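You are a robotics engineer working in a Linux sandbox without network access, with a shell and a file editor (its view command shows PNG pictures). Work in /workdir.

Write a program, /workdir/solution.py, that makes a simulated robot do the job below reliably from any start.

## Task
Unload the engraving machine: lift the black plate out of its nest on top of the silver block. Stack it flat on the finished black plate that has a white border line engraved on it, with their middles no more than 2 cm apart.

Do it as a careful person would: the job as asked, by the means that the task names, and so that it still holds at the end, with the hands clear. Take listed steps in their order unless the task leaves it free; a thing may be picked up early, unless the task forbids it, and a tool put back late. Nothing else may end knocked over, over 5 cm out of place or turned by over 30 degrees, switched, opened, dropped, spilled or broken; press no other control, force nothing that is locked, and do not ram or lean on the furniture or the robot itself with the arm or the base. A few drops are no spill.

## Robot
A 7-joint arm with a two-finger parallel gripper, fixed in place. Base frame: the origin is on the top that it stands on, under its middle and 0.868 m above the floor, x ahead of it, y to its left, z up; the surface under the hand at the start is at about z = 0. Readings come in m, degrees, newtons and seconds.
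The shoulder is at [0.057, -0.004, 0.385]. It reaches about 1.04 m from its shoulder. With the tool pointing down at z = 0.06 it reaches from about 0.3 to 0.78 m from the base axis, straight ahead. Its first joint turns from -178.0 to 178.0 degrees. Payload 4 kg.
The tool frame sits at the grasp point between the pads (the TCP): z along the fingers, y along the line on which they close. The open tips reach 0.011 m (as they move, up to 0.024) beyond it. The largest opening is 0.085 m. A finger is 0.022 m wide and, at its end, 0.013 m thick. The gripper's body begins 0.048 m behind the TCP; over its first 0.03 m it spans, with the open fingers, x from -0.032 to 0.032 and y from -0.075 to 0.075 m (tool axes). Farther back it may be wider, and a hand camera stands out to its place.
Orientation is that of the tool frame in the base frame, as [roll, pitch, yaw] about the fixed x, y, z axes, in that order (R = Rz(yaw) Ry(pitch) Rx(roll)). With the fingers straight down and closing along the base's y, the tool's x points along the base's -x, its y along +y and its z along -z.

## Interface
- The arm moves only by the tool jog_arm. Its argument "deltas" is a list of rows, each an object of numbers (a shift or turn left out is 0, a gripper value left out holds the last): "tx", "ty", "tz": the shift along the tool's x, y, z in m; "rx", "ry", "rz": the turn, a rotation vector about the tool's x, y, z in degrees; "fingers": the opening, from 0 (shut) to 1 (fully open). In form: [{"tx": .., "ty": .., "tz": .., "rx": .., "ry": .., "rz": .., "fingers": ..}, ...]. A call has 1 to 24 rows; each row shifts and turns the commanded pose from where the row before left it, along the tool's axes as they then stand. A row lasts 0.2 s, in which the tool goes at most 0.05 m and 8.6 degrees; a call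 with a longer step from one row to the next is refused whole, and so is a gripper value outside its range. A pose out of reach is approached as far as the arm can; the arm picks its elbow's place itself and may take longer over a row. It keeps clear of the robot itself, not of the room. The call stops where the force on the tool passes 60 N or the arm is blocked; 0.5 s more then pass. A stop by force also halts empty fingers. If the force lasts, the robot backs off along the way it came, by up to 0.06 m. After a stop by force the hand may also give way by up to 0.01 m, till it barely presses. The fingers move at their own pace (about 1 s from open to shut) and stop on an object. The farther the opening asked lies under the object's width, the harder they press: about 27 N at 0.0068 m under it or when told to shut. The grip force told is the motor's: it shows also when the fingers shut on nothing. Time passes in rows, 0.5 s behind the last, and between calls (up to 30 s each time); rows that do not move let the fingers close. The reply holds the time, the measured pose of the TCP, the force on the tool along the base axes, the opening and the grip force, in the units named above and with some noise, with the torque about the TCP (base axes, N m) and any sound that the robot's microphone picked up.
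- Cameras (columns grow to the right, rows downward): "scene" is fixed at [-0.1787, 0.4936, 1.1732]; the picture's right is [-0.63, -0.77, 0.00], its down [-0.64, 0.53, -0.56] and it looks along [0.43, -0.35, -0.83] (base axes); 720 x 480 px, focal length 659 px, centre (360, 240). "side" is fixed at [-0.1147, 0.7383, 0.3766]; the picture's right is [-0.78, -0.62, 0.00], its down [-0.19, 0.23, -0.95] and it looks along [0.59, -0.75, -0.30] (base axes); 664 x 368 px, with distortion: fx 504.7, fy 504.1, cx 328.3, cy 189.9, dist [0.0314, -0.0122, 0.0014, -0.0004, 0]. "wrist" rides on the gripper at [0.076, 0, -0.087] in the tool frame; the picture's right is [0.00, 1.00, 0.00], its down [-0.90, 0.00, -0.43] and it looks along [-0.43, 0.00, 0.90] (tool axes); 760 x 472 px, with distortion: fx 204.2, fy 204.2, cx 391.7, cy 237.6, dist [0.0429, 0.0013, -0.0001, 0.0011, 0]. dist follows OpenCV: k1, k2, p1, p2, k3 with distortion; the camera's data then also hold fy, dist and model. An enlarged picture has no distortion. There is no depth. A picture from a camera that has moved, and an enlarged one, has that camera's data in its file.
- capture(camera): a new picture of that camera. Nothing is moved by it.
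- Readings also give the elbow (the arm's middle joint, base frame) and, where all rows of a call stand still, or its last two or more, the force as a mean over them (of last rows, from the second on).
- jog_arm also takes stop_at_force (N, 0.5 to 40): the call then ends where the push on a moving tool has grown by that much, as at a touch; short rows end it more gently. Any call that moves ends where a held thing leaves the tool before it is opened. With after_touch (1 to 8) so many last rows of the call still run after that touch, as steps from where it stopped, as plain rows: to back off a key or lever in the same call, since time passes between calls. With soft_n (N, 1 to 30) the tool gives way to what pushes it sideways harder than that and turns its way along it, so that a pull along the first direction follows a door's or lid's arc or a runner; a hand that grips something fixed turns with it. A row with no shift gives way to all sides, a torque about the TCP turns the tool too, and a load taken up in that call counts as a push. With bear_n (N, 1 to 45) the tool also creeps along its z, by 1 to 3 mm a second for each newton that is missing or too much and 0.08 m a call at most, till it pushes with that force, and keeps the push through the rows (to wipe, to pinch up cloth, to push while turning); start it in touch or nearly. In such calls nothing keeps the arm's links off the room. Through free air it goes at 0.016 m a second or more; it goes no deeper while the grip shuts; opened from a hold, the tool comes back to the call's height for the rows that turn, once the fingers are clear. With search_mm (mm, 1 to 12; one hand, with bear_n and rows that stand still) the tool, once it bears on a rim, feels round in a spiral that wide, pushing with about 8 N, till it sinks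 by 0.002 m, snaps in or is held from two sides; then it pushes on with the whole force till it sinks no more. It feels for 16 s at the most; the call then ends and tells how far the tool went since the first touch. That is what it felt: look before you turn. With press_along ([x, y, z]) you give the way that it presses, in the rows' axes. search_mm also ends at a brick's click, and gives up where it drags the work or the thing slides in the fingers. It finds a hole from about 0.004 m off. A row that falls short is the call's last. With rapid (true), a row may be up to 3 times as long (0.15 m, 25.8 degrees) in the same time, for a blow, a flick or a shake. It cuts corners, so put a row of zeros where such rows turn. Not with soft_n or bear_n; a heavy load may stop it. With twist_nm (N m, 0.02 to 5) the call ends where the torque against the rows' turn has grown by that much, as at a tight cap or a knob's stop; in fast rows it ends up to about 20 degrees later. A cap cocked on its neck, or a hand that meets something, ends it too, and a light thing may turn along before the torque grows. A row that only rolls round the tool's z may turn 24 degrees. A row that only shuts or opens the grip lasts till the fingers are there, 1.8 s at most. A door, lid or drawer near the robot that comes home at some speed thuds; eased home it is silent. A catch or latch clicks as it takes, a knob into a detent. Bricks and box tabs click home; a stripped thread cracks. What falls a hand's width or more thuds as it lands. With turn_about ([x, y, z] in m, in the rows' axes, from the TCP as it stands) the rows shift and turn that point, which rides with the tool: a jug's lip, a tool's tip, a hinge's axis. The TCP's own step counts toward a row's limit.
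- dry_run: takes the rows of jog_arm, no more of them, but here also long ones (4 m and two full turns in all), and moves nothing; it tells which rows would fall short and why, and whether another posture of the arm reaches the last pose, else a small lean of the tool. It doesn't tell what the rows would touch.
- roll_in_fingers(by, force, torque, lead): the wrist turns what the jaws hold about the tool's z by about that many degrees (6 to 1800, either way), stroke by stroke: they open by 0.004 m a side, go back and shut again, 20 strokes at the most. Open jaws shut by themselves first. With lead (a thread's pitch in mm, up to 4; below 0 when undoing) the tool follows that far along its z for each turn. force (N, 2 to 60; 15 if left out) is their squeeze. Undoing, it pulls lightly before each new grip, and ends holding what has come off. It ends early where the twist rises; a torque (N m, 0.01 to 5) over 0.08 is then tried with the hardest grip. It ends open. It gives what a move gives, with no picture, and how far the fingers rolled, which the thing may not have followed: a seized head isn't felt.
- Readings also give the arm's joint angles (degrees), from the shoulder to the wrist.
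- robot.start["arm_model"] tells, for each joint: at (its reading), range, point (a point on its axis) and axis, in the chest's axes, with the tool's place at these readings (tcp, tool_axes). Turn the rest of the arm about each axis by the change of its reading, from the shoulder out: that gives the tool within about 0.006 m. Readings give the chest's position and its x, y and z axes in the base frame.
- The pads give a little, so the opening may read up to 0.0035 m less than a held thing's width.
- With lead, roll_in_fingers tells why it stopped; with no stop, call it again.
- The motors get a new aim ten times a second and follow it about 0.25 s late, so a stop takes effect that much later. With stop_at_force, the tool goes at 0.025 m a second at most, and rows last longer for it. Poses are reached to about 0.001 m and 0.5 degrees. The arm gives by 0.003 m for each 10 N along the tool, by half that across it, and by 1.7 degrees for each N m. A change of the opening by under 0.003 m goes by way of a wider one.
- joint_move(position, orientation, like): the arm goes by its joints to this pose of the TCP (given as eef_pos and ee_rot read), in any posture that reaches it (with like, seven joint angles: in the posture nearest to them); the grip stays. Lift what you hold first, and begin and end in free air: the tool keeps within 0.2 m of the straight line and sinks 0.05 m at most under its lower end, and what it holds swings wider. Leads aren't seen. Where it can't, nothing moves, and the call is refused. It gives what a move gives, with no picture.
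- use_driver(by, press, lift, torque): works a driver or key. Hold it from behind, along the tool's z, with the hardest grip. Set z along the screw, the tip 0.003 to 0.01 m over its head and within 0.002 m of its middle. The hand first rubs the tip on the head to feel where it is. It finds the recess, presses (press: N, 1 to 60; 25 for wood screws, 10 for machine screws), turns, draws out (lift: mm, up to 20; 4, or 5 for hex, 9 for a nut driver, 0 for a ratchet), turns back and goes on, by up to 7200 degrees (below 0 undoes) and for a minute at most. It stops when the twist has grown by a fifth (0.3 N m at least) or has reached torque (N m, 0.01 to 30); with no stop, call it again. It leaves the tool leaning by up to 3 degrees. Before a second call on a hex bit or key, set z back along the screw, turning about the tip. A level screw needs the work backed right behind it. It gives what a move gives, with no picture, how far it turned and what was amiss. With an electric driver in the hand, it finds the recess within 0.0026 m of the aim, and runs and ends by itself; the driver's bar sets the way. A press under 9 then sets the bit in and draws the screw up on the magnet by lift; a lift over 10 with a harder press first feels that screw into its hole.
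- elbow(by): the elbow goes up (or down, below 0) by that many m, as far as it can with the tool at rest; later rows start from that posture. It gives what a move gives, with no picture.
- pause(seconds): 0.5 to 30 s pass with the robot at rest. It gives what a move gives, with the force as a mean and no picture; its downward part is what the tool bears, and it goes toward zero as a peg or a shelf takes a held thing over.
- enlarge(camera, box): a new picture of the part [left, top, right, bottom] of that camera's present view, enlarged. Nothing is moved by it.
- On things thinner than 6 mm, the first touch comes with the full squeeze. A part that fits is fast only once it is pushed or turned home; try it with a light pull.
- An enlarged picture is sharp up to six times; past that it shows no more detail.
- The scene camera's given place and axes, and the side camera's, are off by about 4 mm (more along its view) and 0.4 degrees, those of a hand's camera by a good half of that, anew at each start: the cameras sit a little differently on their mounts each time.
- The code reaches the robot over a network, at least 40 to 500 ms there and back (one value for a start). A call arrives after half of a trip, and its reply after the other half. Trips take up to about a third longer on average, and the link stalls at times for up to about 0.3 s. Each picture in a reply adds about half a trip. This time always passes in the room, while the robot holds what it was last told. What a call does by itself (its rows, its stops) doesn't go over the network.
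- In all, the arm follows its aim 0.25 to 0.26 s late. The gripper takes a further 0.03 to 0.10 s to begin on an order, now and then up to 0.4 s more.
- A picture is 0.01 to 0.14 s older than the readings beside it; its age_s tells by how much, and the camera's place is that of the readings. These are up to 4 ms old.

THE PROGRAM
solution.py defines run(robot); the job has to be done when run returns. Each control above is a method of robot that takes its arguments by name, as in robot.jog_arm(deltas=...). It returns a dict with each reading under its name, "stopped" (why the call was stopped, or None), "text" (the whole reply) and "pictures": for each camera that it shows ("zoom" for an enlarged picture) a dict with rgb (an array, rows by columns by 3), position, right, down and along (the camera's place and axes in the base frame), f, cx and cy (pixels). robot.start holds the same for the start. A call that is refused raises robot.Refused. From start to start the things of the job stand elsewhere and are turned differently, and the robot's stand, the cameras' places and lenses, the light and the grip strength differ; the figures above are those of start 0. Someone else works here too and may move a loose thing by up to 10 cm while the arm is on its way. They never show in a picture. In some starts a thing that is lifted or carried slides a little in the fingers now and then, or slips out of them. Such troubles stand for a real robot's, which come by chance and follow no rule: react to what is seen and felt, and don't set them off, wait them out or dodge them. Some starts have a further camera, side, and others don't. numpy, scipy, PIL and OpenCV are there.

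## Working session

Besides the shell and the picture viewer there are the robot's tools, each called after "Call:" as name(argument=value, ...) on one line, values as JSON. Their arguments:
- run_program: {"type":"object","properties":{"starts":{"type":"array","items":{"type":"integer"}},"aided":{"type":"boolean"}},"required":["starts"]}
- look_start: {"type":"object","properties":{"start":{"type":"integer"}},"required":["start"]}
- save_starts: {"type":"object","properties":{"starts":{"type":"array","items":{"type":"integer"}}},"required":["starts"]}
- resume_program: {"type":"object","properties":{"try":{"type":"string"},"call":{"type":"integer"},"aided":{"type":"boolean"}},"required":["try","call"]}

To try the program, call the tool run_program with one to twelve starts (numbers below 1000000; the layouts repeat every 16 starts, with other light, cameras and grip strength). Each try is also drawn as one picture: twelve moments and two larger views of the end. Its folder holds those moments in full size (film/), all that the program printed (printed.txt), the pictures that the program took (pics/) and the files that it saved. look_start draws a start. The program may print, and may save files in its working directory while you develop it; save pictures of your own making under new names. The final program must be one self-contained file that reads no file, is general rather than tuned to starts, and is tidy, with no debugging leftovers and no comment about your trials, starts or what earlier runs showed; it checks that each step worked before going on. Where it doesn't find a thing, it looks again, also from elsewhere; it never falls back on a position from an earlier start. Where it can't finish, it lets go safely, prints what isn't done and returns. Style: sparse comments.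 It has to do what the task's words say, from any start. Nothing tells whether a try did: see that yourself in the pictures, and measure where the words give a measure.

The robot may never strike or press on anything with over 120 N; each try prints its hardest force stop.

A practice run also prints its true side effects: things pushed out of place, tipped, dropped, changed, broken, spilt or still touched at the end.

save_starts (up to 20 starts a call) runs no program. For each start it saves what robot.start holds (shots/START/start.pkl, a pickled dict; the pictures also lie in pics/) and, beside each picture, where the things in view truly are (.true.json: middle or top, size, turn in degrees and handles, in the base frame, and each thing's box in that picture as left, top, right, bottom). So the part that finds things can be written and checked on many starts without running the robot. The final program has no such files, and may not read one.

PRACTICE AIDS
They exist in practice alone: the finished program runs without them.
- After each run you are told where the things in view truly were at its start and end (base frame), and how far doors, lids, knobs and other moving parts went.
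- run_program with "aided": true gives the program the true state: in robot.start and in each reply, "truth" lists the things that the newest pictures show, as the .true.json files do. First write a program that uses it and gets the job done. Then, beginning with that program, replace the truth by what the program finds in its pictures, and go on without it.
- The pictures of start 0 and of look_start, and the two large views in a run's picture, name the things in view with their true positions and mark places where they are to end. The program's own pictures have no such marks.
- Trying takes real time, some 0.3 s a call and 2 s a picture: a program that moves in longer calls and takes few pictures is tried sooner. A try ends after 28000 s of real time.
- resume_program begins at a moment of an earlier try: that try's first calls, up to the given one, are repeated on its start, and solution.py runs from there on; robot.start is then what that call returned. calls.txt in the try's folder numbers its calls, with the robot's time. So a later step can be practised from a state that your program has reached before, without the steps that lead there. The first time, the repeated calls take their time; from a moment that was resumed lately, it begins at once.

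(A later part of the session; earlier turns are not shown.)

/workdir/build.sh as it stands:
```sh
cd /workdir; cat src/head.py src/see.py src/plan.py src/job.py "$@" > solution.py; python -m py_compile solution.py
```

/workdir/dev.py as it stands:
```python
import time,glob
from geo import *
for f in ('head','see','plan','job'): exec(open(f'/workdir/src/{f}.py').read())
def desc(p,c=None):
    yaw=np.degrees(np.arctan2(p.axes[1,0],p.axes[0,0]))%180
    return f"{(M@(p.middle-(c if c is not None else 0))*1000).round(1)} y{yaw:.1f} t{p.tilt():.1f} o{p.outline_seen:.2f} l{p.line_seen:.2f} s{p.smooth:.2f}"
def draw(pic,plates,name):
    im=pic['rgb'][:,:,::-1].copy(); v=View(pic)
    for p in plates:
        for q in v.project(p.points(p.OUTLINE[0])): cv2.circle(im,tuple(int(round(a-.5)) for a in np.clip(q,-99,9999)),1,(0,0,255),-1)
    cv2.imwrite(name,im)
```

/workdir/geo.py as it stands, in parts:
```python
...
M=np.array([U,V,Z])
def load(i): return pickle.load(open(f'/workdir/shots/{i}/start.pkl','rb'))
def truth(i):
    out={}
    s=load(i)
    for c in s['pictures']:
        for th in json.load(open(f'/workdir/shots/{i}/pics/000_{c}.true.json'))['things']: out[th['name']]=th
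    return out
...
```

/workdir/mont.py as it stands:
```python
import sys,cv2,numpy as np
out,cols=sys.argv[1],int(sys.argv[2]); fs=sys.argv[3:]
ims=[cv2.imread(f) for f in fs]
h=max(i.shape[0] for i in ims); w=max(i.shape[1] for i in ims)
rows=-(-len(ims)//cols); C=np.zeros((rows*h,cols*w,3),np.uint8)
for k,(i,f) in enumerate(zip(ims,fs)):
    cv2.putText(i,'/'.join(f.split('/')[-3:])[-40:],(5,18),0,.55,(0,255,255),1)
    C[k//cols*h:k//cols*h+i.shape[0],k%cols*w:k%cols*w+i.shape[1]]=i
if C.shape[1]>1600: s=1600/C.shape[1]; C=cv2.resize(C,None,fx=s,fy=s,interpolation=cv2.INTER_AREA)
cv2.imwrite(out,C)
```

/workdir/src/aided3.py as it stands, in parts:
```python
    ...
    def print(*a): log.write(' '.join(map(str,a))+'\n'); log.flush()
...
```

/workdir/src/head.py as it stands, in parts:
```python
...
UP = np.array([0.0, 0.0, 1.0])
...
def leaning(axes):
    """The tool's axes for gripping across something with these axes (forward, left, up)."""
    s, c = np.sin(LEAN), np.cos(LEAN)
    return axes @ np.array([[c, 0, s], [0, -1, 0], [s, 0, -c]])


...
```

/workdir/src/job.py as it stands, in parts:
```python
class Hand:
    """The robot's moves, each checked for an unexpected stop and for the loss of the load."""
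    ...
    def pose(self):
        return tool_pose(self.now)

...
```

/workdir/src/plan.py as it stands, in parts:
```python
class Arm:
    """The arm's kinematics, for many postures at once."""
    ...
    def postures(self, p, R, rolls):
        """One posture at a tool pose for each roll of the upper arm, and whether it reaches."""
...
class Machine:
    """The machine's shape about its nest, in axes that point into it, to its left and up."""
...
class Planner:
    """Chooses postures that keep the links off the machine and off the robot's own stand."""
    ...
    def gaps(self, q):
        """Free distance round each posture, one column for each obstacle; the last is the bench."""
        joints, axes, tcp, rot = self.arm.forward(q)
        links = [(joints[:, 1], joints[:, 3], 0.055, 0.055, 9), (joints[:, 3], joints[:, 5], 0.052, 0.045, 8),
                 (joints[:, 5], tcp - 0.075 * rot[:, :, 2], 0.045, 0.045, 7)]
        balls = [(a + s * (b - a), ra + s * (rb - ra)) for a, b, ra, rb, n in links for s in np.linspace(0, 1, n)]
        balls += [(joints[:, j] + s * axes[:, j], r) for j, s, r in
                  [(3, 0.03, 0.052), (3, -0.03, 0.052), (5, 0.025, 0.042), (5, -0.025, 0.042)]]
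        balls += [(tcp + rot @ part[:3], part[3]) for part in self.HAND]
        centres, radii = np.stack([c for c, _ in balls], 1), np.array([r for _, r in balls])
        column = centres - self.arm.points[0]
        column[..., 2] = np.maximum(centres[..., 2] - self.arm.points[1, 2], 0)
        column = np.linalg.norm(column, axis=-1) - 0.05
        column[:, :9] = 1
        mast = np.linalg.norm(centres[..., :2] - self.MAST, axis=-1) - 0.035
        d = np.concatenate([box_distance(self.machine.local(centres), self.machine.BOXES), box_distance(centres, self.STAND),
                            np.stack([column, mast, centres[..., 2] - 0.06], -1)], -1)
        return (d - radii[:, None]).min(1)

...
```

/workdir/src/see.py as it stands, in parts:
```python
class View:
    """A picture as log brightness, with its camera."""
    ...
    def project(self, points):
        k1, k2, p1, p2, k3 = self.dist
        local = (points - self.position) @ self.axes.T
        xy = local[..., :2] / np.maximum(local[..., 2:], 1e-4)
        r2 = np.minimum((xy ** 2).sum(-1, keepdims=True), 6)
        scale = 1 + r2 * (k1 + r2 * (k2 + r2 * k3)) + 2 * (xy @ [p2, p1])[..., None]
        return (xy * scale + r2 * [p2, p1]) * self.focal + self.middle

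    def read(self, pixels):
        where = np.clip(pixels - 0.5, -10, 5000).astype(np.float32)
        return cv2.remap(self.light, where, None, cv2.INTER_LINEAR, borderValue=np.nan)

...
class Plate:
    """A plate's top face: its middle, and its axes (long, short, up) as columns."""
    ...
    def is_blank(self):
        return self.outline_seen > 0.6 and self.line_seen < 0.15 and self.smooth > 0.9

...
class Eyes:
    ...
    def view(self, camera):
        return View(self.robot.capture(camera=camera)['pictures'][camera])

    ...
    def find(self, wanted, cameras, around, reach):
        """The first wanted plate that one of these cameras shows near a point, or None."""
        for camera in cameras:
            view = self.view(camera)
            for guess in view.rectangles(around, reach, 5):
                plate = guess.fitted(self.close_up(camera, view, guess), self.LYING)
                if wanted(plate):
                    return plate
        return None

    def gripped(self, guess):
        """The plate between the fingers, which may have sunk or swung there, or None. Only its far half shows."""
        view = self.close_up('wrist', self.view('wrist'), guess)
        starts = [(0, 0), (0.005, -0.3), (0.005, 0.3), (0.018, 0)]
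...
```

```bash
cd /workdir; cat runs/012_start11/log.txt | tr -s ' ' | cut -c1-170; echo; grep -v "swing\|TRUE" runs/012_start19/log.txt | tr -s ' ' | cut -c1-170
```

```text
 TRUE black plate [ 0. 0. 53.] -135.0 0
 TRUE engraved plate [-550.8 -133.6 8. ] -135.0 0
 view scene
 fit [16.4 -7.9 43.4] y134.6 t0.4 o1.00 l0.00 s1.00
 view wrist
 fit [-552.9 -134.3 11.6] y135.2 t0.5 o0.84 l1.00 s1.00
11.0 swing<come_to_front<do [-603.7 -8.6 200.9] j3 5.3 gap101@10 F [ 0.4 -0.1 0.2] w 0.0853 0.0 
13.9 swing<come_to_front<do [-542.3 -14.2 178.4] j3 11.7 gap99@10 F [0.2 0.4 0.1] w 0.0853 0.0 
16.8 swing<come_to_front<do [-479.7 -24. 167.8] j3 20.7 gap94@10 F [0.4 0.1 0.8] w 0.0853 0.0 
19.6 swing<come_to_front<do [-420.6 -38.7 167.8] j3 31.3 gap86@10 F [ 0.4 -0.1 -0.2] w 0.0853 0.1 
22.4 swing<come_to_front<do [-367.6 -68.4 162.8] j3 38.8 gap80@10 F [-0.4 0.1 0.5] w 0.0853 0.0 
25.2 swing<come_to_front<do [-404. -84.9 149.9] j3 45.7 gap46@10 F [-0.6 0.9 -0.3] w 0.0853 0.0 
26.2 fingers<find_blank<do [-404. -85.3 150.1] j3 45.7 gap46@10 F [0.2 0.5 0.3] w 0.0853 0.2 
29.3 swing<travel<face [-305.7 -59.3 134.6] j3 60.3 gap61@10 F [ 0.2 0.4 -1. ] w 0.0853 0.0 
31.8 swing<travel<face [-206.4 -33.7 119.1] j3 68.2 gap86@10 F [-0.1 -0.6 0.3] w 0.0853 0.0 
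33.3 swing<travel<face [-108.3 -7.8 103.1] j3 72.3 gap74@0 F [0.4 0.8 0.7] w 0.0853 0.0 
 view wrist
 fit [111.4 -4.6 46.4] y44.7 t0.6 o0.75 l0.00 s0.80
 fit [ 28.6 -173.1 35.6] y130.0 t7.9 o0.48 l0.01 s0.98
 fit [ 0.7 -2.1 59. ] y135.0 t0.3 o0.92 l0.00 s1.00
 view wrist
 fit [ 0.7 -2.1 59. ] y135.0 t0.3 o0.91 l0.00 s1.00
37.7 fingers<pick<do [-108.8 -6.6 103.4] j3 72.4 gap72@0 F [-0.8 0.5 -0.5] w 0.0342 0.1 
39.2 swing<travel<pick [ -4.5 -2.1 112.1] j3 76.9 gap41@0 F [-0.6 -0.1 -0.9] w 0.0342 0.0 
40.7 jog<pick<do [-4. -2.3 93.8] j3 75.7 gap55@0 F [0.3 0.4 0.4] w 0.0342 0.0 
45.5 touch<pick<do [-3.8 -2.1 80.2] j3 74.9 gap67@0 F [-0.2 0.5 0.1] w 0.0342 0.1 stopped in row 20: the force on the tool changed by as much 
 TRUE black plate [ 0. 0. 52.] -135.0 0
46.4 jog<pick<do [-4. -2.4 85.6] j3 75.0 gap62@0 F [ 0.1 -0.2 -1.3] w 0.0342 0.1 
 TRUE black plate [ 0. 0. 53.] -135.0 0
47.9 fingers<pick<do [-3.9 -2.5 85.6] j3 75.0 gap62@0 F [-1.1 0.1 -0.6] w 0.0852 0.0 
50.0 jog<pick<do [-4.1 -2.4 61.6] j3 74.5 gap74@4 F [0.5 0.5 0. ] w 0.0852 0.1 
50.9 jog<pick<do [-4. -1.6 58.6] j3 73.9 gap74@4 F [-0.3 -0.6 0.1] w 0.0852 0.0 
53.0 fingers<pick<do [-4.5 -0.3 59. ] j3 73.9 gap74@4 F [-0.3 2.8 0.6] w 0.0598 34.1 
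54.7 jog<pick<do [-4.7 -2. 78.1] j3 74.1 gap66@0 F [-0.9 0.1 -1. ] w 0.0598 34.1 
 TRUE black plate [-0. -1.4 72. ] -135.0 0
 view wrist
 gripped [ 0. -3.6 78.7] y135.2 t0.3 o0.64 l0.03 s0.93 guess [ 0.6 -3.8 78.1]
59.0 jog<leave_machine<deliver [-349.8 -2.3 78.1] j3 79.4 gap41@10 F [ 0.4 0.3 -1.2] w 0.0598 34.0 
 TRUE black plate [-344.4 -2.1 72. ] -135.0 0
61.3 swing<travel<look_at_finished [-399.4 -5.6 76. ] j3 64.5 gap37@10 F [ 0.1 -0.2 -1.1] w 0.0598 34.3 
 TRUE black plate [-394.6 -5.7 69. ] -135.0 0
64.8 swing<travel<look_at_finished [-498.4 -12.2 71.4] j3 31.1 gap53@10 F [-0.4 -0.1 -0.6] w 0.0598 34.5 
 TRUE black plate [-492.9 -12. 65. ] -135.0 0
66.8 swing<travel<look_at_finished [-598.2 -19.1 66.7] j3 11.3 gap58@10 F [ 0.1 -0. -1.2] w 0.0598 34.4 
 TRUE black plate [-593.3 -19.1 60. ] -135.0 0
 view wrist
 fit [-550.4 -137.7 12.8] y135.8 t1.4 o0.80 l1.00 s1.00
69.2 swing<travel<deliver [-584.1 -57.8 64.9] j3 6.7 gap61@10 F [ 0.1 -0.8 -0.7] w 0.0598 34.6 
 TRUE black plate [-579.1 -57.3 58. ] -135.0 0
70.9 swing<travel<deliver [-555.7 -135.6 60.3] j3 2.4 gap61@10 F [ 0. 0. -0.9] w 0.0598 34.3 
 TRUE black plate [-550.8 -135.1 54. ] -134.0 0
 view wrist
 gripped [-551. -137.8 59.8] y135.6 t0.3 o0.66 l0.02 s0.97 guess [-550.5 -137.4 60.3]
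73.6 jog<deliver<do [-554.6 -136.1 45.1] j3 6.7 gap54@10 F [ 0.6 -0.6 -1.8] w 0.0598 34.2 
 TRUE black plate [-550.1 -135.8 39. ] -134.0 0
74.5 jog<deliver<do [-555.4 -134.7 44.8] j3 7.8 gap53@10 F [-0.6 -0.3 -0.7] w 0.0598 34.7 
 TRUE black plate [-550.1 -134.4 38. ] -134.0 0
79.2 touch<put_down<deliver [-555.5 -134.6 30.8] j3 11.8 gap45@10 F [0.8 0.3 0.7] w 0.0598 34.4 stopped in row 20: the force on the tool changed by as much 
 TRUE black plate [-550.1 -134.4 24. ] -134.0 0
 TRUE engraved plate [-550.8 -135.1 8. ] -135.0 0
80.1 jog<put_down<deliver [-555.4 -135.6 31.3] j3 11.8 gap45@10 F [ 0.6 0.7 -2.1] w 0.0598 34.5 
 TRUE black plate [-550.8 -135.1 25. ] -134.0 0
81.4 fingers<put_down<deliver [-555.1 -135.4 31.9] j3 11.8 gap45@10 F [-0.1 0.4 -0.4] w 0.0853 0.0 
 TRUE black plate [-550.8 -135.1 15. ] -133.0 0
82.9 jog<put_down<deliver [-555.3 -136. 72.2] j3 11.8 gap46@10 F [ 0.3 -0. -0.1] w 0.0853 0.1 
83.8 fingers<find_blank<do [-555.3 -135.8 71.9] j3 11.9 gap46@10 F [ 0.1 -0.2 0.3] w 0.0853 0.0 
85.5 swing<travel<face [-595.9 -136.2 74.2] j3 -2.8 gap60@10 F [-0.7 -1. 0.5] w 0.0853 0.1 
87.2 swing<travel<face [-675.7 -137.7 79.8] j3 -17.2 gap64@10 F [-0.4 0.3 -0.2] w 0.0853 0.1 
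 view wrist
 fit [-550.2 -136.8 20.6] y136.7 t0.4 o0.98 l0.00 s1.00
 view wrist
 fit [-550.1 -136.8 20.7] y136.7 t0.4 o0.99 l0.00 s1.00

 view scene
 fit [ 3. 10.6 58.5] y134.9 t0.8 o0.93 l0.00 s1.00
 view wrist
 fit [-576.8 -195.5 5.6] y134.9 t0.9 o0.92 l1.00 s1.00
27.6 fingers<find_blank<do [-417.1 -68.1 150.3] j3 40.9 gap52@10 F [-0.2 0.4 0.1] w 0.0852 0.1 
 view wrist
 fit [ 0.4 -1.7 54.6] y134.7 t1.0 o0.80 l0.00 s1.00
 view wrist
 fit [ 1.9 -2.3 52. ] y135.0 t0.2 o0.92 l0.00 s1.00
39.2 fingers<pick<do [-122. 11.3 118.5] j3 77.4 gap57@0 F [-0.6 0.6 -0.8] w 0.0337 0.1 
43.8 jog<pick<do [-3.8 -2.7 85.2] j3 75.4 gap64@0 F [ 0.3 -0. 0.5] w 0.0337 0.0 
46.6 touch<pick<do [-3.7 -2.6 80.2] j3 75.1 gap67@0 F [-0.1 -0.4 1.1] w 0.0337 0.1 stopped in row 10: the force on the tool changed by as much 
47.5 jog<pick<do [-4.1 -2.7 86.9] j3 75.2 gap62@0 F [-0.3 0.3 -0.8] w 0.0337 0.0 
49.1 fingers<pick<do [-4. -3.1 87.1] j3 75.2 gap62@0 F [-0.4 0.1 0.3] w 0.0853 0.0 
51.2 jog<pick<do [-2.2 -1.8 60. ] j3 74.1 gap74@4 F [-0.7 -0.1 0.1] w 0.0853 0.0 
52.2 jog<pick<do [-3.8 -2.3 58.3] j3 74.2 gap76@4 F [-0.3 -0.3 -0.5] w 0.0853 0.0 
54.3 fingers<pick<do [-4.5 -0.1 59.5] j3 74.1 gap76@4 F [-0.4 2.8 1.2] w 0.06 42.9 
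56.0 jog<pick<do [-3.7 -2.8 78.4] j3 74.2 gap66@0 F [-0.2 -0.4 -0.3] w 0.06 42.5 
 view wrist
 gripped [ 2. -4.7 71.3] y135.1 t0.0 o0.60 l0.02 s0.90 guess [ 2.7 -5. 70.9]
60.7 jog<leave_machine<deliver [-348.5 -2.2 78.5] j3 79.7 gap42@10 F [ 0.3 -0.3 -2.4] w 0.06 43.7 
 view wrist
 fit [-576.4 -200.7 6.5] y135.6 t0.9 o0.88 l1.00 s1.00
 view wrist
 gripped [-576.9 -200.6 53.3] y135.8 t0.1 o0.62 l0.01 s1.00 guess [-576. -200.6 53.7]
76.2 jog<deliver<do [-581.3 -198.8 39.6] j3 15.6 gap12@10 F [-0.3 1.6 -1.6] w 0.06 42.9 
77.2 jog<deliver<do [-582.4 -198.7 38.4] j3 17.1 gap9@10 F [-0.1 0.2 -1.8] w 0.06 42.7 
79.9 touch<put_down<deliver [-582.4 -198.6 32. ] j3 17.1 gap9@10 F [-0.4 -0.1 0.7] w 0.06 42.7 stopped in row 10: the force on the tool changed by as much 
80.9 jog<put_down<deliver [-582.5 -198.4 32.9] j3 18.0 gap7@10 F [ 0.4 0.4 -0.5] w 0.06 43.0 
82.2 fingers<put_down<deliver [-582.4 -198.6 32.9] j3 18.0 gap7@10 F [ 0.5 -0.1 0.3] w 0.0851 0.0 
83.8 jog<put_down<deliver [-582.4 -197.9 73.2] j3 18.7 gap6@10 F [-0.8 0.9 0.1] w 0.0851 0.0 
84.9 fingers<find_blank<do [-582.4 -198. 72.8] j3 18.7 gap5@10 F [-0.3 -0.1 0.1] w 0.0851 0.0 
 view wrist
 fit [-575.4 -203.7 13.6] y134.8 t0.5 o1.00 l0.00 s1.00
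 view wrist
 fit [-575.4 -203.8 13.6] y134.8 t0.5 o1.00 l0.00 s1.00
```

View /workdir/runs/012_start23/film.png

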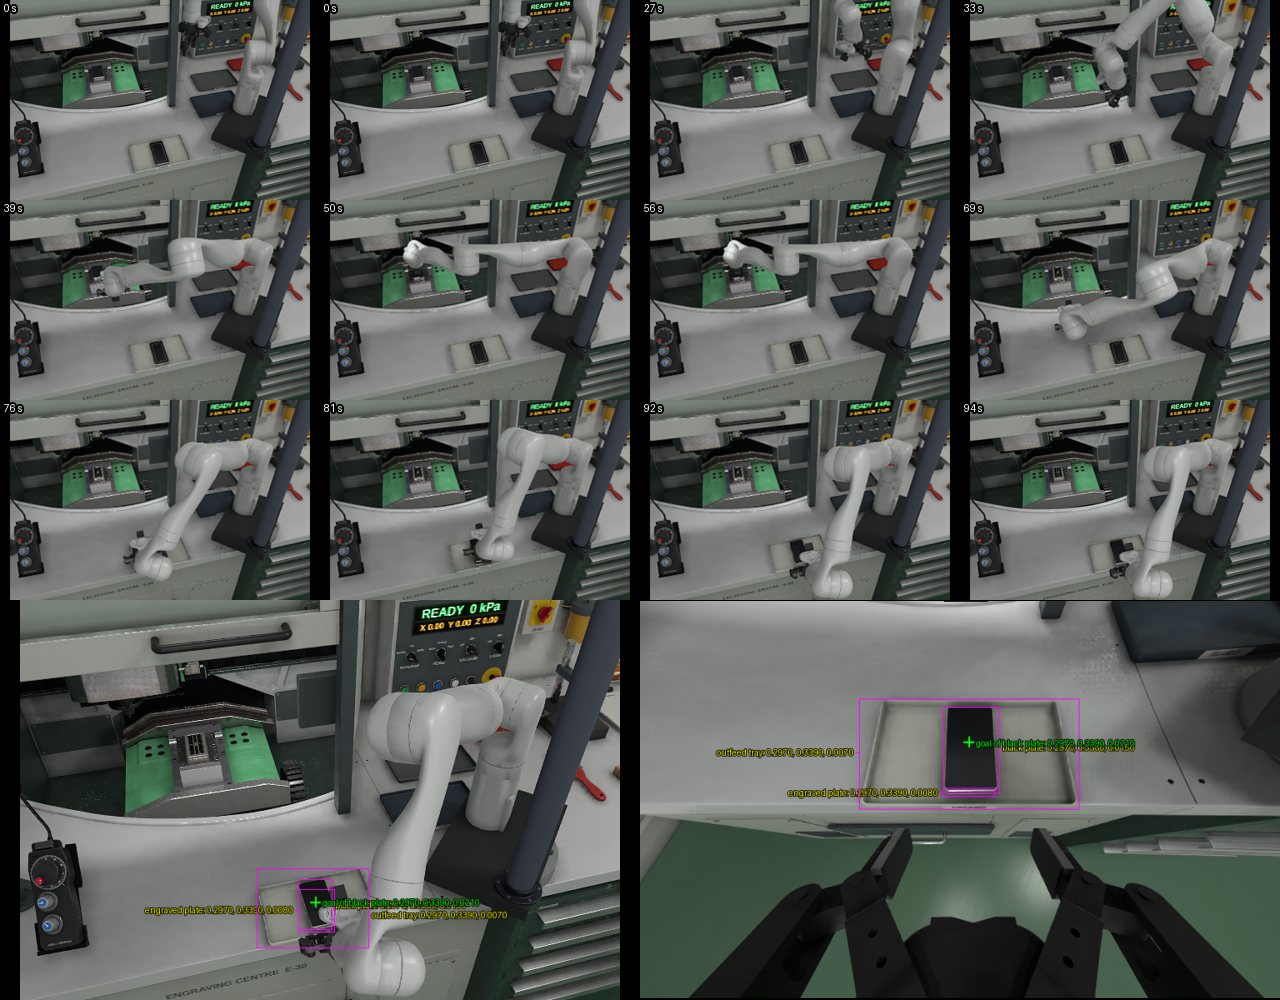

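```bash
cd /workdir; grep "swing" runs/012_start19/log.txt | tail -8 | tr -s ' ' | cut -c1-90; grep -v "TRUE" runs/012_start23/log.txt | tr -s ' ' | cut -c1-75 | grep "fit\|come_to\|deliver"; cat > troll.py <<'E'
from dev import *
for i in (3,10,12,6,7,1):
    s=load(i); arm=Arm(s); t=truth(i); c=np.array(t['black plate']['centre']); c[2]=.056; f=np.array(t['engraved plate']['centre'])
    m=Machine(Plate(c,M.T)); pl=Planner(arm,m); R=np.radians(np.arange(-60,61,10))
    for name,p in (('place',f+.025*UP-.005*U),('hover',f+M.T@[-.045,.115,.058]),('view',f+M.T@[-.125,0,.07])):
        q,ok=arm.postures(p,leaning(m.axes),R); G=pl.gaps(q)[:,:-1]
        print(i,name,' '.join(f'{np.degrees(r):.0f}:{g.min()*1000:.0f}@{g.argmin()}' if o else 'x' for r,g,o in zip(R,G,ok)))
    print(np.degrees(arm.postures(f+.025*UP,leaning(m.axes),R)[0][[3,6,9]]).round(0).tolist())
E
python troll.py; python mont.py /tmp/m.png 2 runs/012_start19/film/{08,09}* runs/012_start11/film/{08,09}*
```

```text
40.7 swing<travel<pick [-82.3 6.4 114. ] j3 77.5 gap60@0 F [-0.4 -0.7 0.6] w 0.0337 0.0 
42.1 swing<travel<pick [ -2.8 -2. 106.2] j3 76.8 gap47@0 F [ 0.7 -0.1 0.6] w 0.0337 0.1 
63.4 swing<travel<look_at_finished [-403.4 -18.7 75. ] j3 59.6 gap38@10 F [-0.6 -0.1 -0.8]
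67.1 swing<travel<look_at_finished [-512.4 -48.7 67.9] j3 26.7 gap49@10 F [-0.7 0. -0.6] w
69.2 swing<travel<look_at_finished [-622.3 -79.9 60.8] j3 1.0 gap58@10 F [ 0.4 -0.2 -1.1] 
71.6 swing<travel<deliver [-609.3 -119.1 61.5] j3 -2.8 gap60@10 F [ 0.7 0.4 -0.4] w 0.06 4
73.3 swing<travel<deliver [-582.4 -198.5 61.2] j3 8.6 gap27@10 F [-0.3 0. -0.6] w 0.06 43.
87.2 swing<travel<face [-701.2 -200.3 73.6] j3 -7.4 gap30@10 F [-0.7 0.4 0.4] w 0.0851 0.0
 fit [14.2 -4.6 43.8] y135.0 t0.3 o1.00 l0.00 s1.00
 fit [-603.1 -191.7 5.9] y135.1 t0.3 o0.92 l1.00 s1.00
21.1 swing<come_to_front<do [-352.8 -743.2 236.5] j3 -42.5 gap75@9 F [-0.5 
23.9 swing<come_to_front<do [-327.8 -697.9 284.1] j3 -33.4 gap68@9 F [-0.2 
26.9 swing<come_to_front<do [-335.2 -540.4 277.2] j3 -24.9 gap60@8 F [ 0.5 
29.9 swing<come_to_front<do [-439.2 -459.8 228.3] j3 -9.5 gap83@2 F [ 0.1 -
33.0 swing<come_to_front<do [-440.9 -251.7 177.6] j3 18.5 gap95@2 F [0.5 0.
36.2 swing<come_to_front<do [-406.4 -83.8 150.2] j3 44.9 gap61@10 F [0.4 0.
 fit [ 0.2 0.7 53.2] y135.2 t0.2 o0.92 l0.00 s1.00
 fit [ 0.2 0.7 53.2] y135.2 t0.1 o0.92 l0.00 s1.00
66.5 jog<leave_machine<deliver [-349.7 -0.8 79.2] j3 73.0 gap71@10 F [ 0.4 
 fit [-600.6 -197.8 6.9] y135.9 t0.8 o0.83 l1.00 s1.00
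75.8 swing<travel<deliver [-634.3 -116.9 61.1] j3 -0.5 gap67@10 F [-0.1 0.6
77.6 swing<travel<deliver [-605.4 -198.1 60.4] j3 -2.6 gap63@10 F [-0.7 0.3
80.2 jog<deliver<do [-604. -198. 40.] j3 -3.0 gap69@10 F [ 0.2 0.5 -0.4] w 
81.1 jog<deliver<do [-604.5 -197.5 38.5] j3 -3.0 gap69@10 F [-0.1 0.4 0.2] 
84.2 touch<put_down<deliver [-605.1 -196.6 31.4] j3 -2.7 gap68@10 F [1.7 0.
85.0 jog<put_down<deliver [-604.9 -196.9 31.9] j3 -2.7 gap68@10 F [-0.2 0.2
86.3 fingers<put_down<deliver [-604.8 -196.9 33. ] j3 -2.5 gap67@10 F [-0.5
88.0 jog<put_down<deliver [-604.6 -198. 72.7] j3 -2.9 gap68@10 F [ 0.1 -0.4
 fit [-599.9 -197.1 14.4] y136.0 t0.3 o1.00 l0.00 s1.00
 fit [-599.9 -197.1 14.3] y136.0 t0.4 o1.00 l0.00 s1.00
3 place -60:42@7 -50:42@7 -40:42@7 -30:42@7 x x x 10:26@10 20:3@10 30:-20@10 40:-43@10 50:-63@10 60:-80@10
3 hover x x x -30:95@10 -20:86@10 -10:73@10 0:58@10 10:44@10 20:28@10 30:9@10 40:-8@10 50:-24@10 60:-38@10
3 view -60:95@10 -50:88@10 x x x -10:35@10 0:15@10 10:-5@10 20:-26@10 30:-46@10 40:-65@10 50:-84@10 60:-80@10
[[65.0, 71.0, -30.0, 109.0, 67.0, 71.0, 167.0], [86.0, 65.0, 0.0, 110.0, 45.0, 48.0, -175.0], [107.0, 69.0, 30.0, 111.0, 6.0, 36.0, -138.0]]
10 place -60:43@7 -50:43@7 -40:43@7 -30:43@7 x x x 10:23@10 20:0@10 30:-23@10 40:-45@10 50:-66@10 60:-82@10
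10 hover x x x -30:93@10 -20:84@10 -10:71@10 0:56@10 10:42@10 20:26@10 30:7@10 40:-10@10 50:-26@10 60:-39@10
10 view -60:93@10 -50:86@10 x x x -10:33@10 0:13@10 10:-7@10 20:-27@10 30:-47@10 40:-66@10 50:-84@10 60:-80@10
[[66.0, 71.0, -30.0, 108.0, 65.0, 72.0, 168.0], [87.0, 65.0, 0.0, 109.0, 44.0, 49.0, -174.0], [108.0, 69.0, 30.0, 110.0, 5.0, 38.0, -138.0]]
12 place -60:38@7 -50:38@7 -40:38@7 -30:38@7 -20:38@7 x x 10:32@10 20:9@10 30:-15@10 40:-38@10 50:-59@10 60:-78@10
12 hover x x x x -20:90@10 -10:79@10 0:63@10 10:48@10 20:32@10 30:13@10 40:-5@10 50:-22@10 60:-37@10
12 view -60:70@7 -50:70@7 -40:70@7 x x x 0:19@10 10:-2@10 20:-23@10 30:-44@10 40:-64@10 50:-84@10 60:-79@10
[[62.0, 71.0, -30.0, 114.0, 70.0, 70.0, 164.0], [84.0, 64.0, 0.0, 115.0, 51.0, 46.0, -179.0], [106.0, 69.0, 30.0, 116.0, 9.0, 31.0, -140.0]]
6 place -60:83@1 -50:82@1 -40:106@1 x x x x 10:56@10 20:38@10 30:18@10 40:-3@10 50:-23@10 60:-41@10
6 hover -60:99@1 -50:103@1 -40:113@10 -30:108@10 -20:100@10 -10:90@10 0:80@10 10:65@10 20:51@10 30:37@10 40:23@10 50:8@10 60:-5@10
6 view -60:109@7 x x x x -10:59@10 0:44@10 10:24@10 20:4@10 30:-16@10 40:-35@10 50:-53@10 60:-69@10
[[54.0, 71.0, -30.0, 108.0, 74.0, 73.0, 174.0], [75.0, 65.0, 0.0, 109.0, 55.0, 48.0, -173.0], [96.0, 69.0, 30.0, 110.0, 17.0, 32.0, -139.0]]
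7 place x x x x -20:88@10 -10:76@10 0:60@10 10:44@10 20:28@10 30:9@10 40:-9@10 50:-26@10 60:-41@10
7 hover -60:109@10 -50:106@10 -40:101@10 -30:94@10 -20:87@10 -10:80@10 0:69@10 10:57@10 20:45@10 30:34@10 40:23@10 50:13@10 60:4@10
7 view x x -40:83@10 -30:74@10 -20:62@10 -10:49@10 0:36@10 10:20@10 20:3@10 30:-13@10 40:-29@10 50:-43@10 60:-54@10
[[62.0, 73.0, -30.0, 91.0, 66.0, 78.0, -175.0], [80.0, 68.0, 0.0, 92.0, 42.0, 59.0, -160.0], [99.0, 71.0, 30.0, 92.0, 9.0, 49.0, -134.0]]
1 place -60:94@7 -50:94@7 -40:94@7 x x x 0:64@10 10:46@10 20:28@10 30:6@10 40:-15@10 50:-35@10 60:-52@10
1 hover -60:116@10 -50:113@10 -40:109@10 -30:103@10 -20:94@10 -10:84@10 0:72@10 10:58@10 20:44@10 30:30@10 40:15@10 50:0@10 60:-12@10
1 view -60:105@10 x x x x -10:51@10 0:35@10 10:15@10 20:-4@10 30:-23@10 40:-42@10 50:-60@10 60:-74@10
[[59.0, 71.0, -30.0, 105.0, 70.0, 74.0, 175.0], [79.0, 65.0, 0.0, 106.0, 50.0, 50.0, -170.0], [100.0, 69.0, 30.0, 107.0, 12.0, 37.0, -137.0]]
```

View /tmp/m.png

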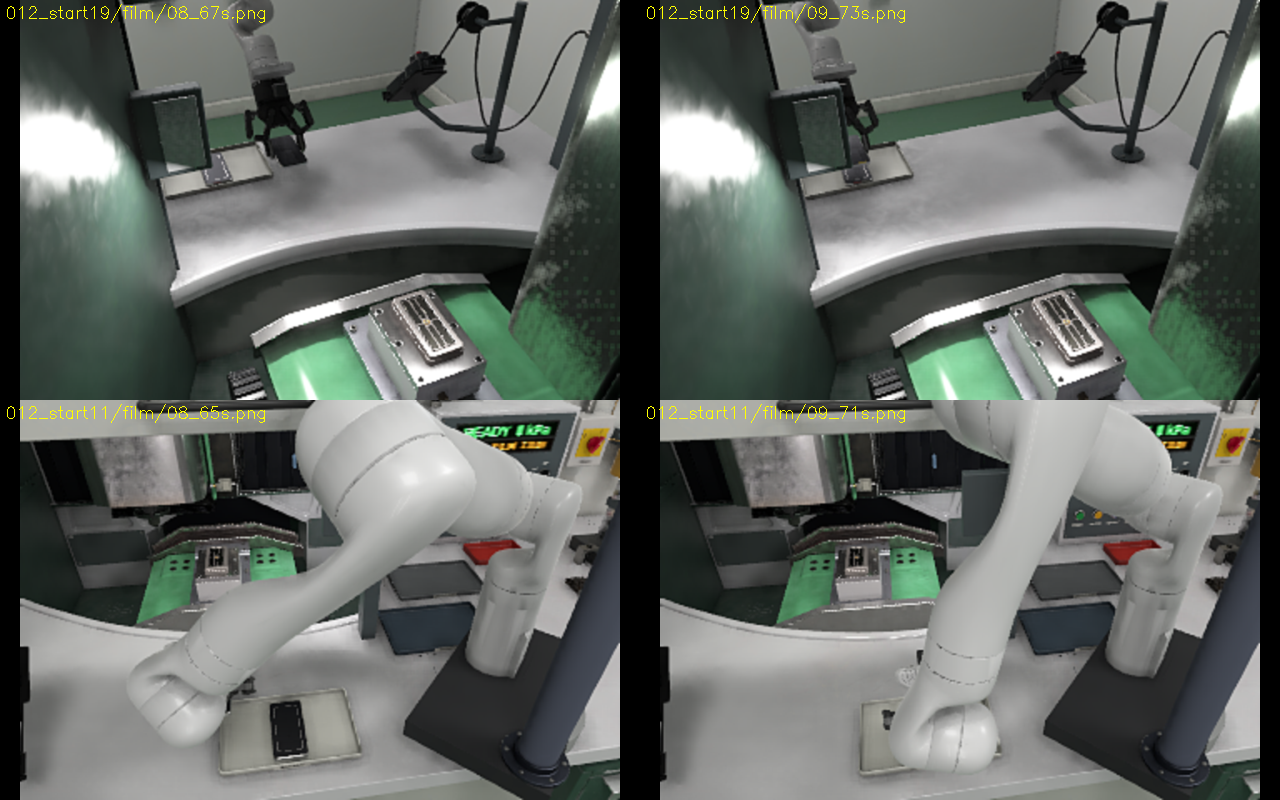

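```bash
cd /workdir; tail -12 runs/012_start19/calls.txt; cat src/head.py src/see.py src/plan.py src/job.py > solution.py; cat >> solution.py <<'E'

def run(robot):
    import pickle
    arm=Arm(robot.start) if 'arm_model' in robot.start else None
    print(arm is None, robot.start['joint angles'], np.degrees(arm.high) if arm else 0)
    arm.at=np.radians(robot.start['joint angles']) if False else arm.at
    h=Hand(robot); p,R=h.pose(); q0=np.array(robot.start['joint angles'])
    d=np.array([.7,.2,1,.05,-1.35,-.4,1.25])
    for k in range(2,22,2):
        try:
            r=robot.joint_move(position=p.tolist(),orientation=robot.start['ee_rot'],like=(q0+k*d).tolist())
        except robot.Refused as e:
            print(k,'refused',e); continue
        print(k,r['joint angles'],r['stopped'],r['contact_force'],np.round(np.array(r['eef_pos'])-p,4))
        if r['stopped']: break
E
```

```text
42 76.2 s jog_arm
43 77.2 s jog_arm
44 79.9 s jog_arm
45 80.9 s jog_arm
46 82.2 s jog_arm
47 83.8 s jog_arm
48 84.9 s jog_arm
49 87.2 s joint_move
50 87.4 s capture
51 88.1 s enlarge
52 88.5 s capture
53 88.9 s enlarge
```

Call:
resume_program(try="012_start19", call=47)

```text
start 19: the program ran to its end; ended at 95 s after 10 calls; force stops 0; side effects: none; picture: runs/013_start19/film.png
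truly, at the start (base frame, m): black plate middle [0.79, -0.017, 0.053], turned -135.0 degrees; engraved plate middle [0.243, 0.252, 0.008], turned -135.0 degrees; outfeed tray middle [0.243, 0.252, 0.007], turned -135.0 degrees; pendant handwheel middle [0.602, 0.578, 0.197], turned to -0.0 degrees (shut 0.0, open 360.0); handwheel pendant middle [0.595, 0.582, 0.154], turned -139.0 degrees; axis knob middle [0.584, 0.61, 0.162], turned to -0.0 degrees (shut 0.0, open -135.0); step knob middle [0.561, 0.629, 0.133], turned to -0.0 degrees (shut 0.0, open -90.0)
truly, at the end (base frame, m): black plate middle [0.24, 0.25, 0.015], turned -134.0 degrees; engraved plate middle [0.243, 0.252, 0.008], turned -135.0 degrees; outfeed tray middle [0.243, 0.252, 0.007], turned -135.0 degrees; infeed tray middle [0.151, -0.165, 0.007], turned -135.0 degrees
truly, parts that move: pendant handwheel turns from 0 (shut) to 360 (open) degrees: -0 at the start, -0 to -0 on the way, -0 at the end; axis knob turns from 0 (shut) to -135 (open) degrees: -0 at the start, -0 to -0 on the way, -0 at the end; step knob turns from 0 (shut) to -90 (open) degrees: -0 at the start, -0 to -0 on the way, -0 at the end; machine table slides from 0 (shut) to 228 (open) mm: 0 at the start, 0 to 0 on the way, 0 at the end; spindle nose turns from 0 (shut) to 360 (open) degrees: 0 at the start, 0 to 0 on the way, 0 at the end; spindle head slides from 0 (shut) to 60 (open) mm: -0 at the start, -0 to -0 on the way, -0 at the end
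False [99.2, 59.6, 17.9, 113.2, 26.0, 42.2, -154.6] [175. 126. 175. 145. 175. 117. 175.]
2 [101.7, 60.2, 21.3, 113.3, 21.9, 41.1, -150.6] None [-0.2, -0.1, -0.4] [-0.0001  0.0002  0.0006]
4 [102.4, 60.4, 22.3, 113.3, 20.6, 40.9, -149.3] None [0.1, 0.5, -0.7] [-0.0002  0.0002  0.0005]
6 [103.2, 60.7, 23.6, 113.4, 19.1, 40.5, -147.8] None [0.3, 0.0, -0.8] [-0.0001  0.0001  0.0006]
8 [105.8, 61.6, 27.4, 113.5, 14.0, 39.5, -142.8] None [0.0, 1.3, 0.6] [-0.0002  0.0003  0.0005]
10 [106.5, 61.9, 28.4, 113.5, 12.6, 39.3, -141.5] None [-0.3, -0.5, 0.0] [-0.0001  0.0003  0.0006]
12 [107.8, 62.5, 30.3, 113.6, 9.9, 39.0, -138.8] None [-0.1, -0.7, 1.1] [0.     0.     0.0006]
14 [109.2, 63.2, 32.4, 113.6, 6.8, 38.7, -135.8] None [0.1, -0.1, 0.2] [-0.0001  0.      0.0005]
16 [110.6, 63.9, 34.5, 113.7, 3.7, 38.6, -132.6] None [0.2, 0.1, -0.9] [-0.0002  0.0002  0.0006]
18 [111.4, 64.4, 35.9, 113.7, 1.7, 38.6, -130.7] None [0.6, -1.1, 0.7] [0.     0.0001 0.0005]
20 [112.1, 64.8, 36.8, 113.7, 0.2, 38.5, -129.2] None [0.5, -0.8, 0.2] [-0.0002  0.0002  0.0005]
```

View /workdir/runs/013_start19/film.png

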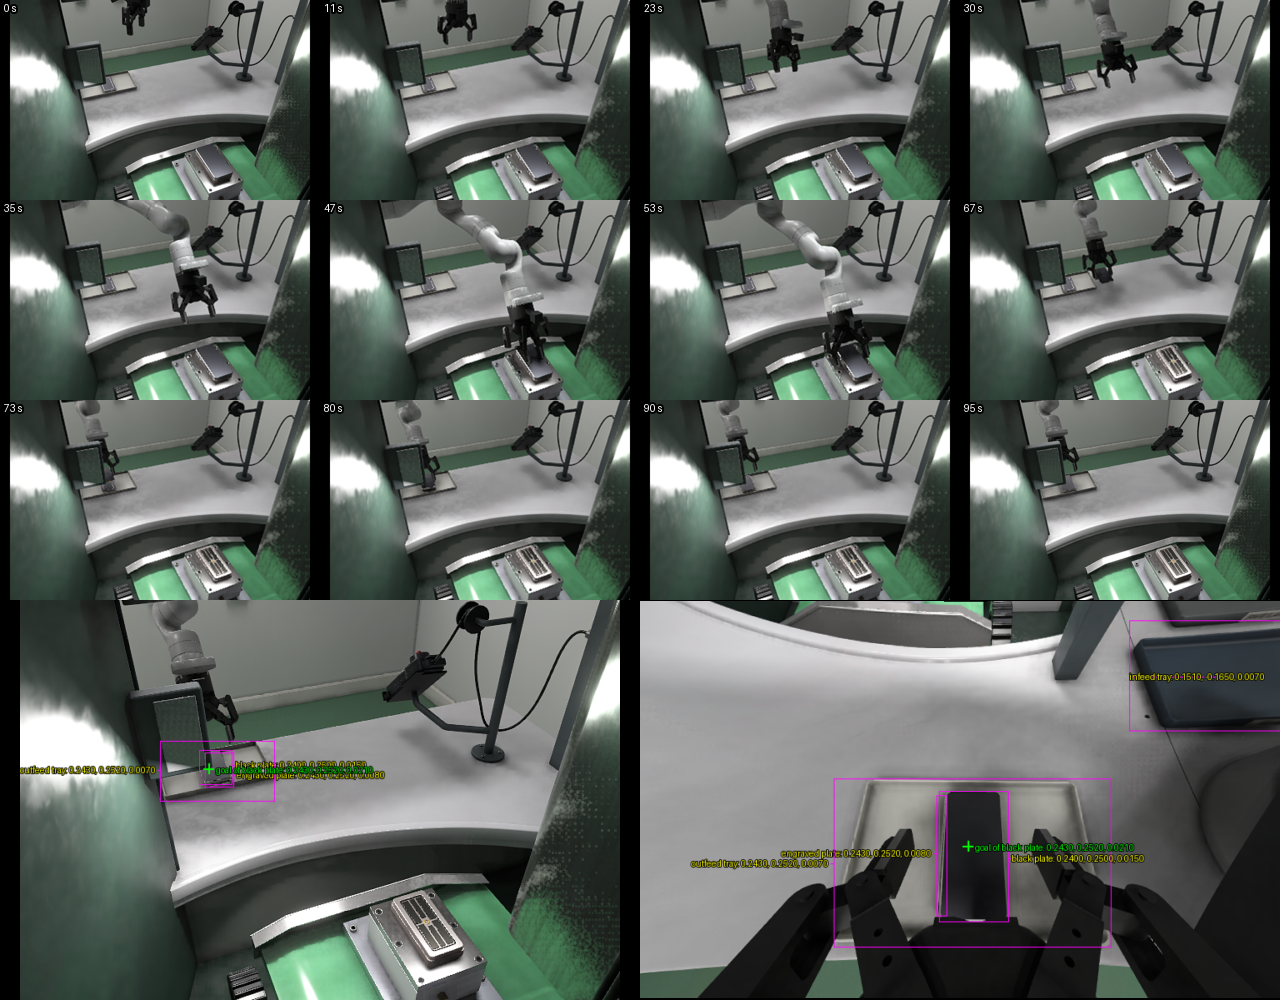

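```bash
cd /workdir; cat > tmast.py <<'E'
from dev import *
ims=[]
for i in (0,21,28,3):
    s=load(i); pic=s['pictures']['scene']; v=View(pic); im=pic['rgb'][:,:,::-1].copy()
    for z in np.arange(0,1,.1):
        a=np.linspace(0,6.3,30); P=np.c_[-.06+.035*np.cos(a),.165+.035*np.sin(a),z+0*a]
        cv2.polylines(im,[v.project(P).astype(np.int32)],True,(0,0,255),1)
    cv2.imwrite(f'/tmp/p{i}.png',im)
E
python tmast.py; python mont.py /tmp/m.png 2 /tmp/p{0,21,28,3}.png
```

```text
(no output)
```

View /tmp/m.png

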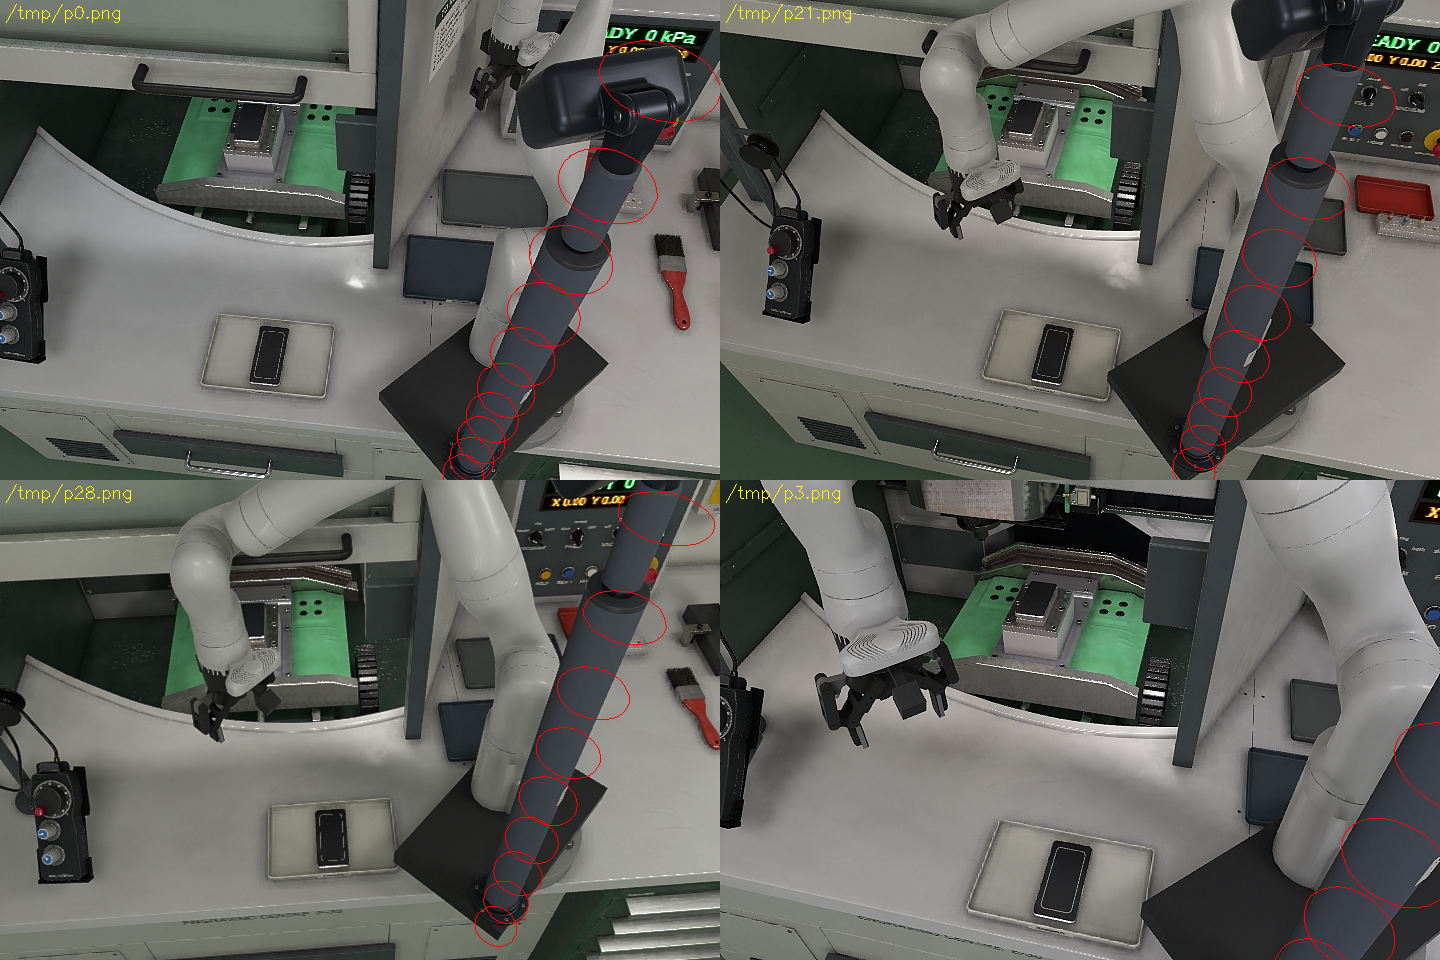

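```bash
cd /workdir; python - <<'E'
s=open('src/see.py').read()
s=s.replace("""                if wanted(plate):
                    return plate
""","""                if wanted(plate):
                    if camera in self.fixed:
                        # From afar, the expected height tells the range better than the plate's size does.
                        ray = plate.middle - view.position
                        plate.middle = view.position + ray * (around[2] - view.position[2]) / ray[2]
                    return plate
""")
s=s.replace("self.outline_seen > 0.6 and self.line_seen < 0.15 and self.smooth > 0.9","self.outline_seen > 0.65 and self.line_seen < 0.15 and self.smooth > 0.96")
open('src/see.py','w').write(s)
s=open('src/plan.py').read()
s=s.replace("self.MAST, axis=-1) - 0.035","self.MAST, axis=-1) - 0.028")
open('src/plan.py','w').write(s)
E
sh build.sh src/devlog.py
cat > sumrun.sh <<'E'
for d in "$@"; do echo "== $d: $(cat $d/printed.txt | tr '\n' '|' | cut -c1-300)"; grep -h "fit\|gripped" $d/log.txt | tr -s ' ' | sed 's/ guess.*//; s/ fit//; s/ gripped/ G/' | tr '\n' ';'; echo; echo "  mingap $(grep -o 'gap-\?[0-9]*@[0-9]*' $d/log.txt | sed 's/gap//' | sort -n | head -1)"; done
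E
```

```text
(no output)
```

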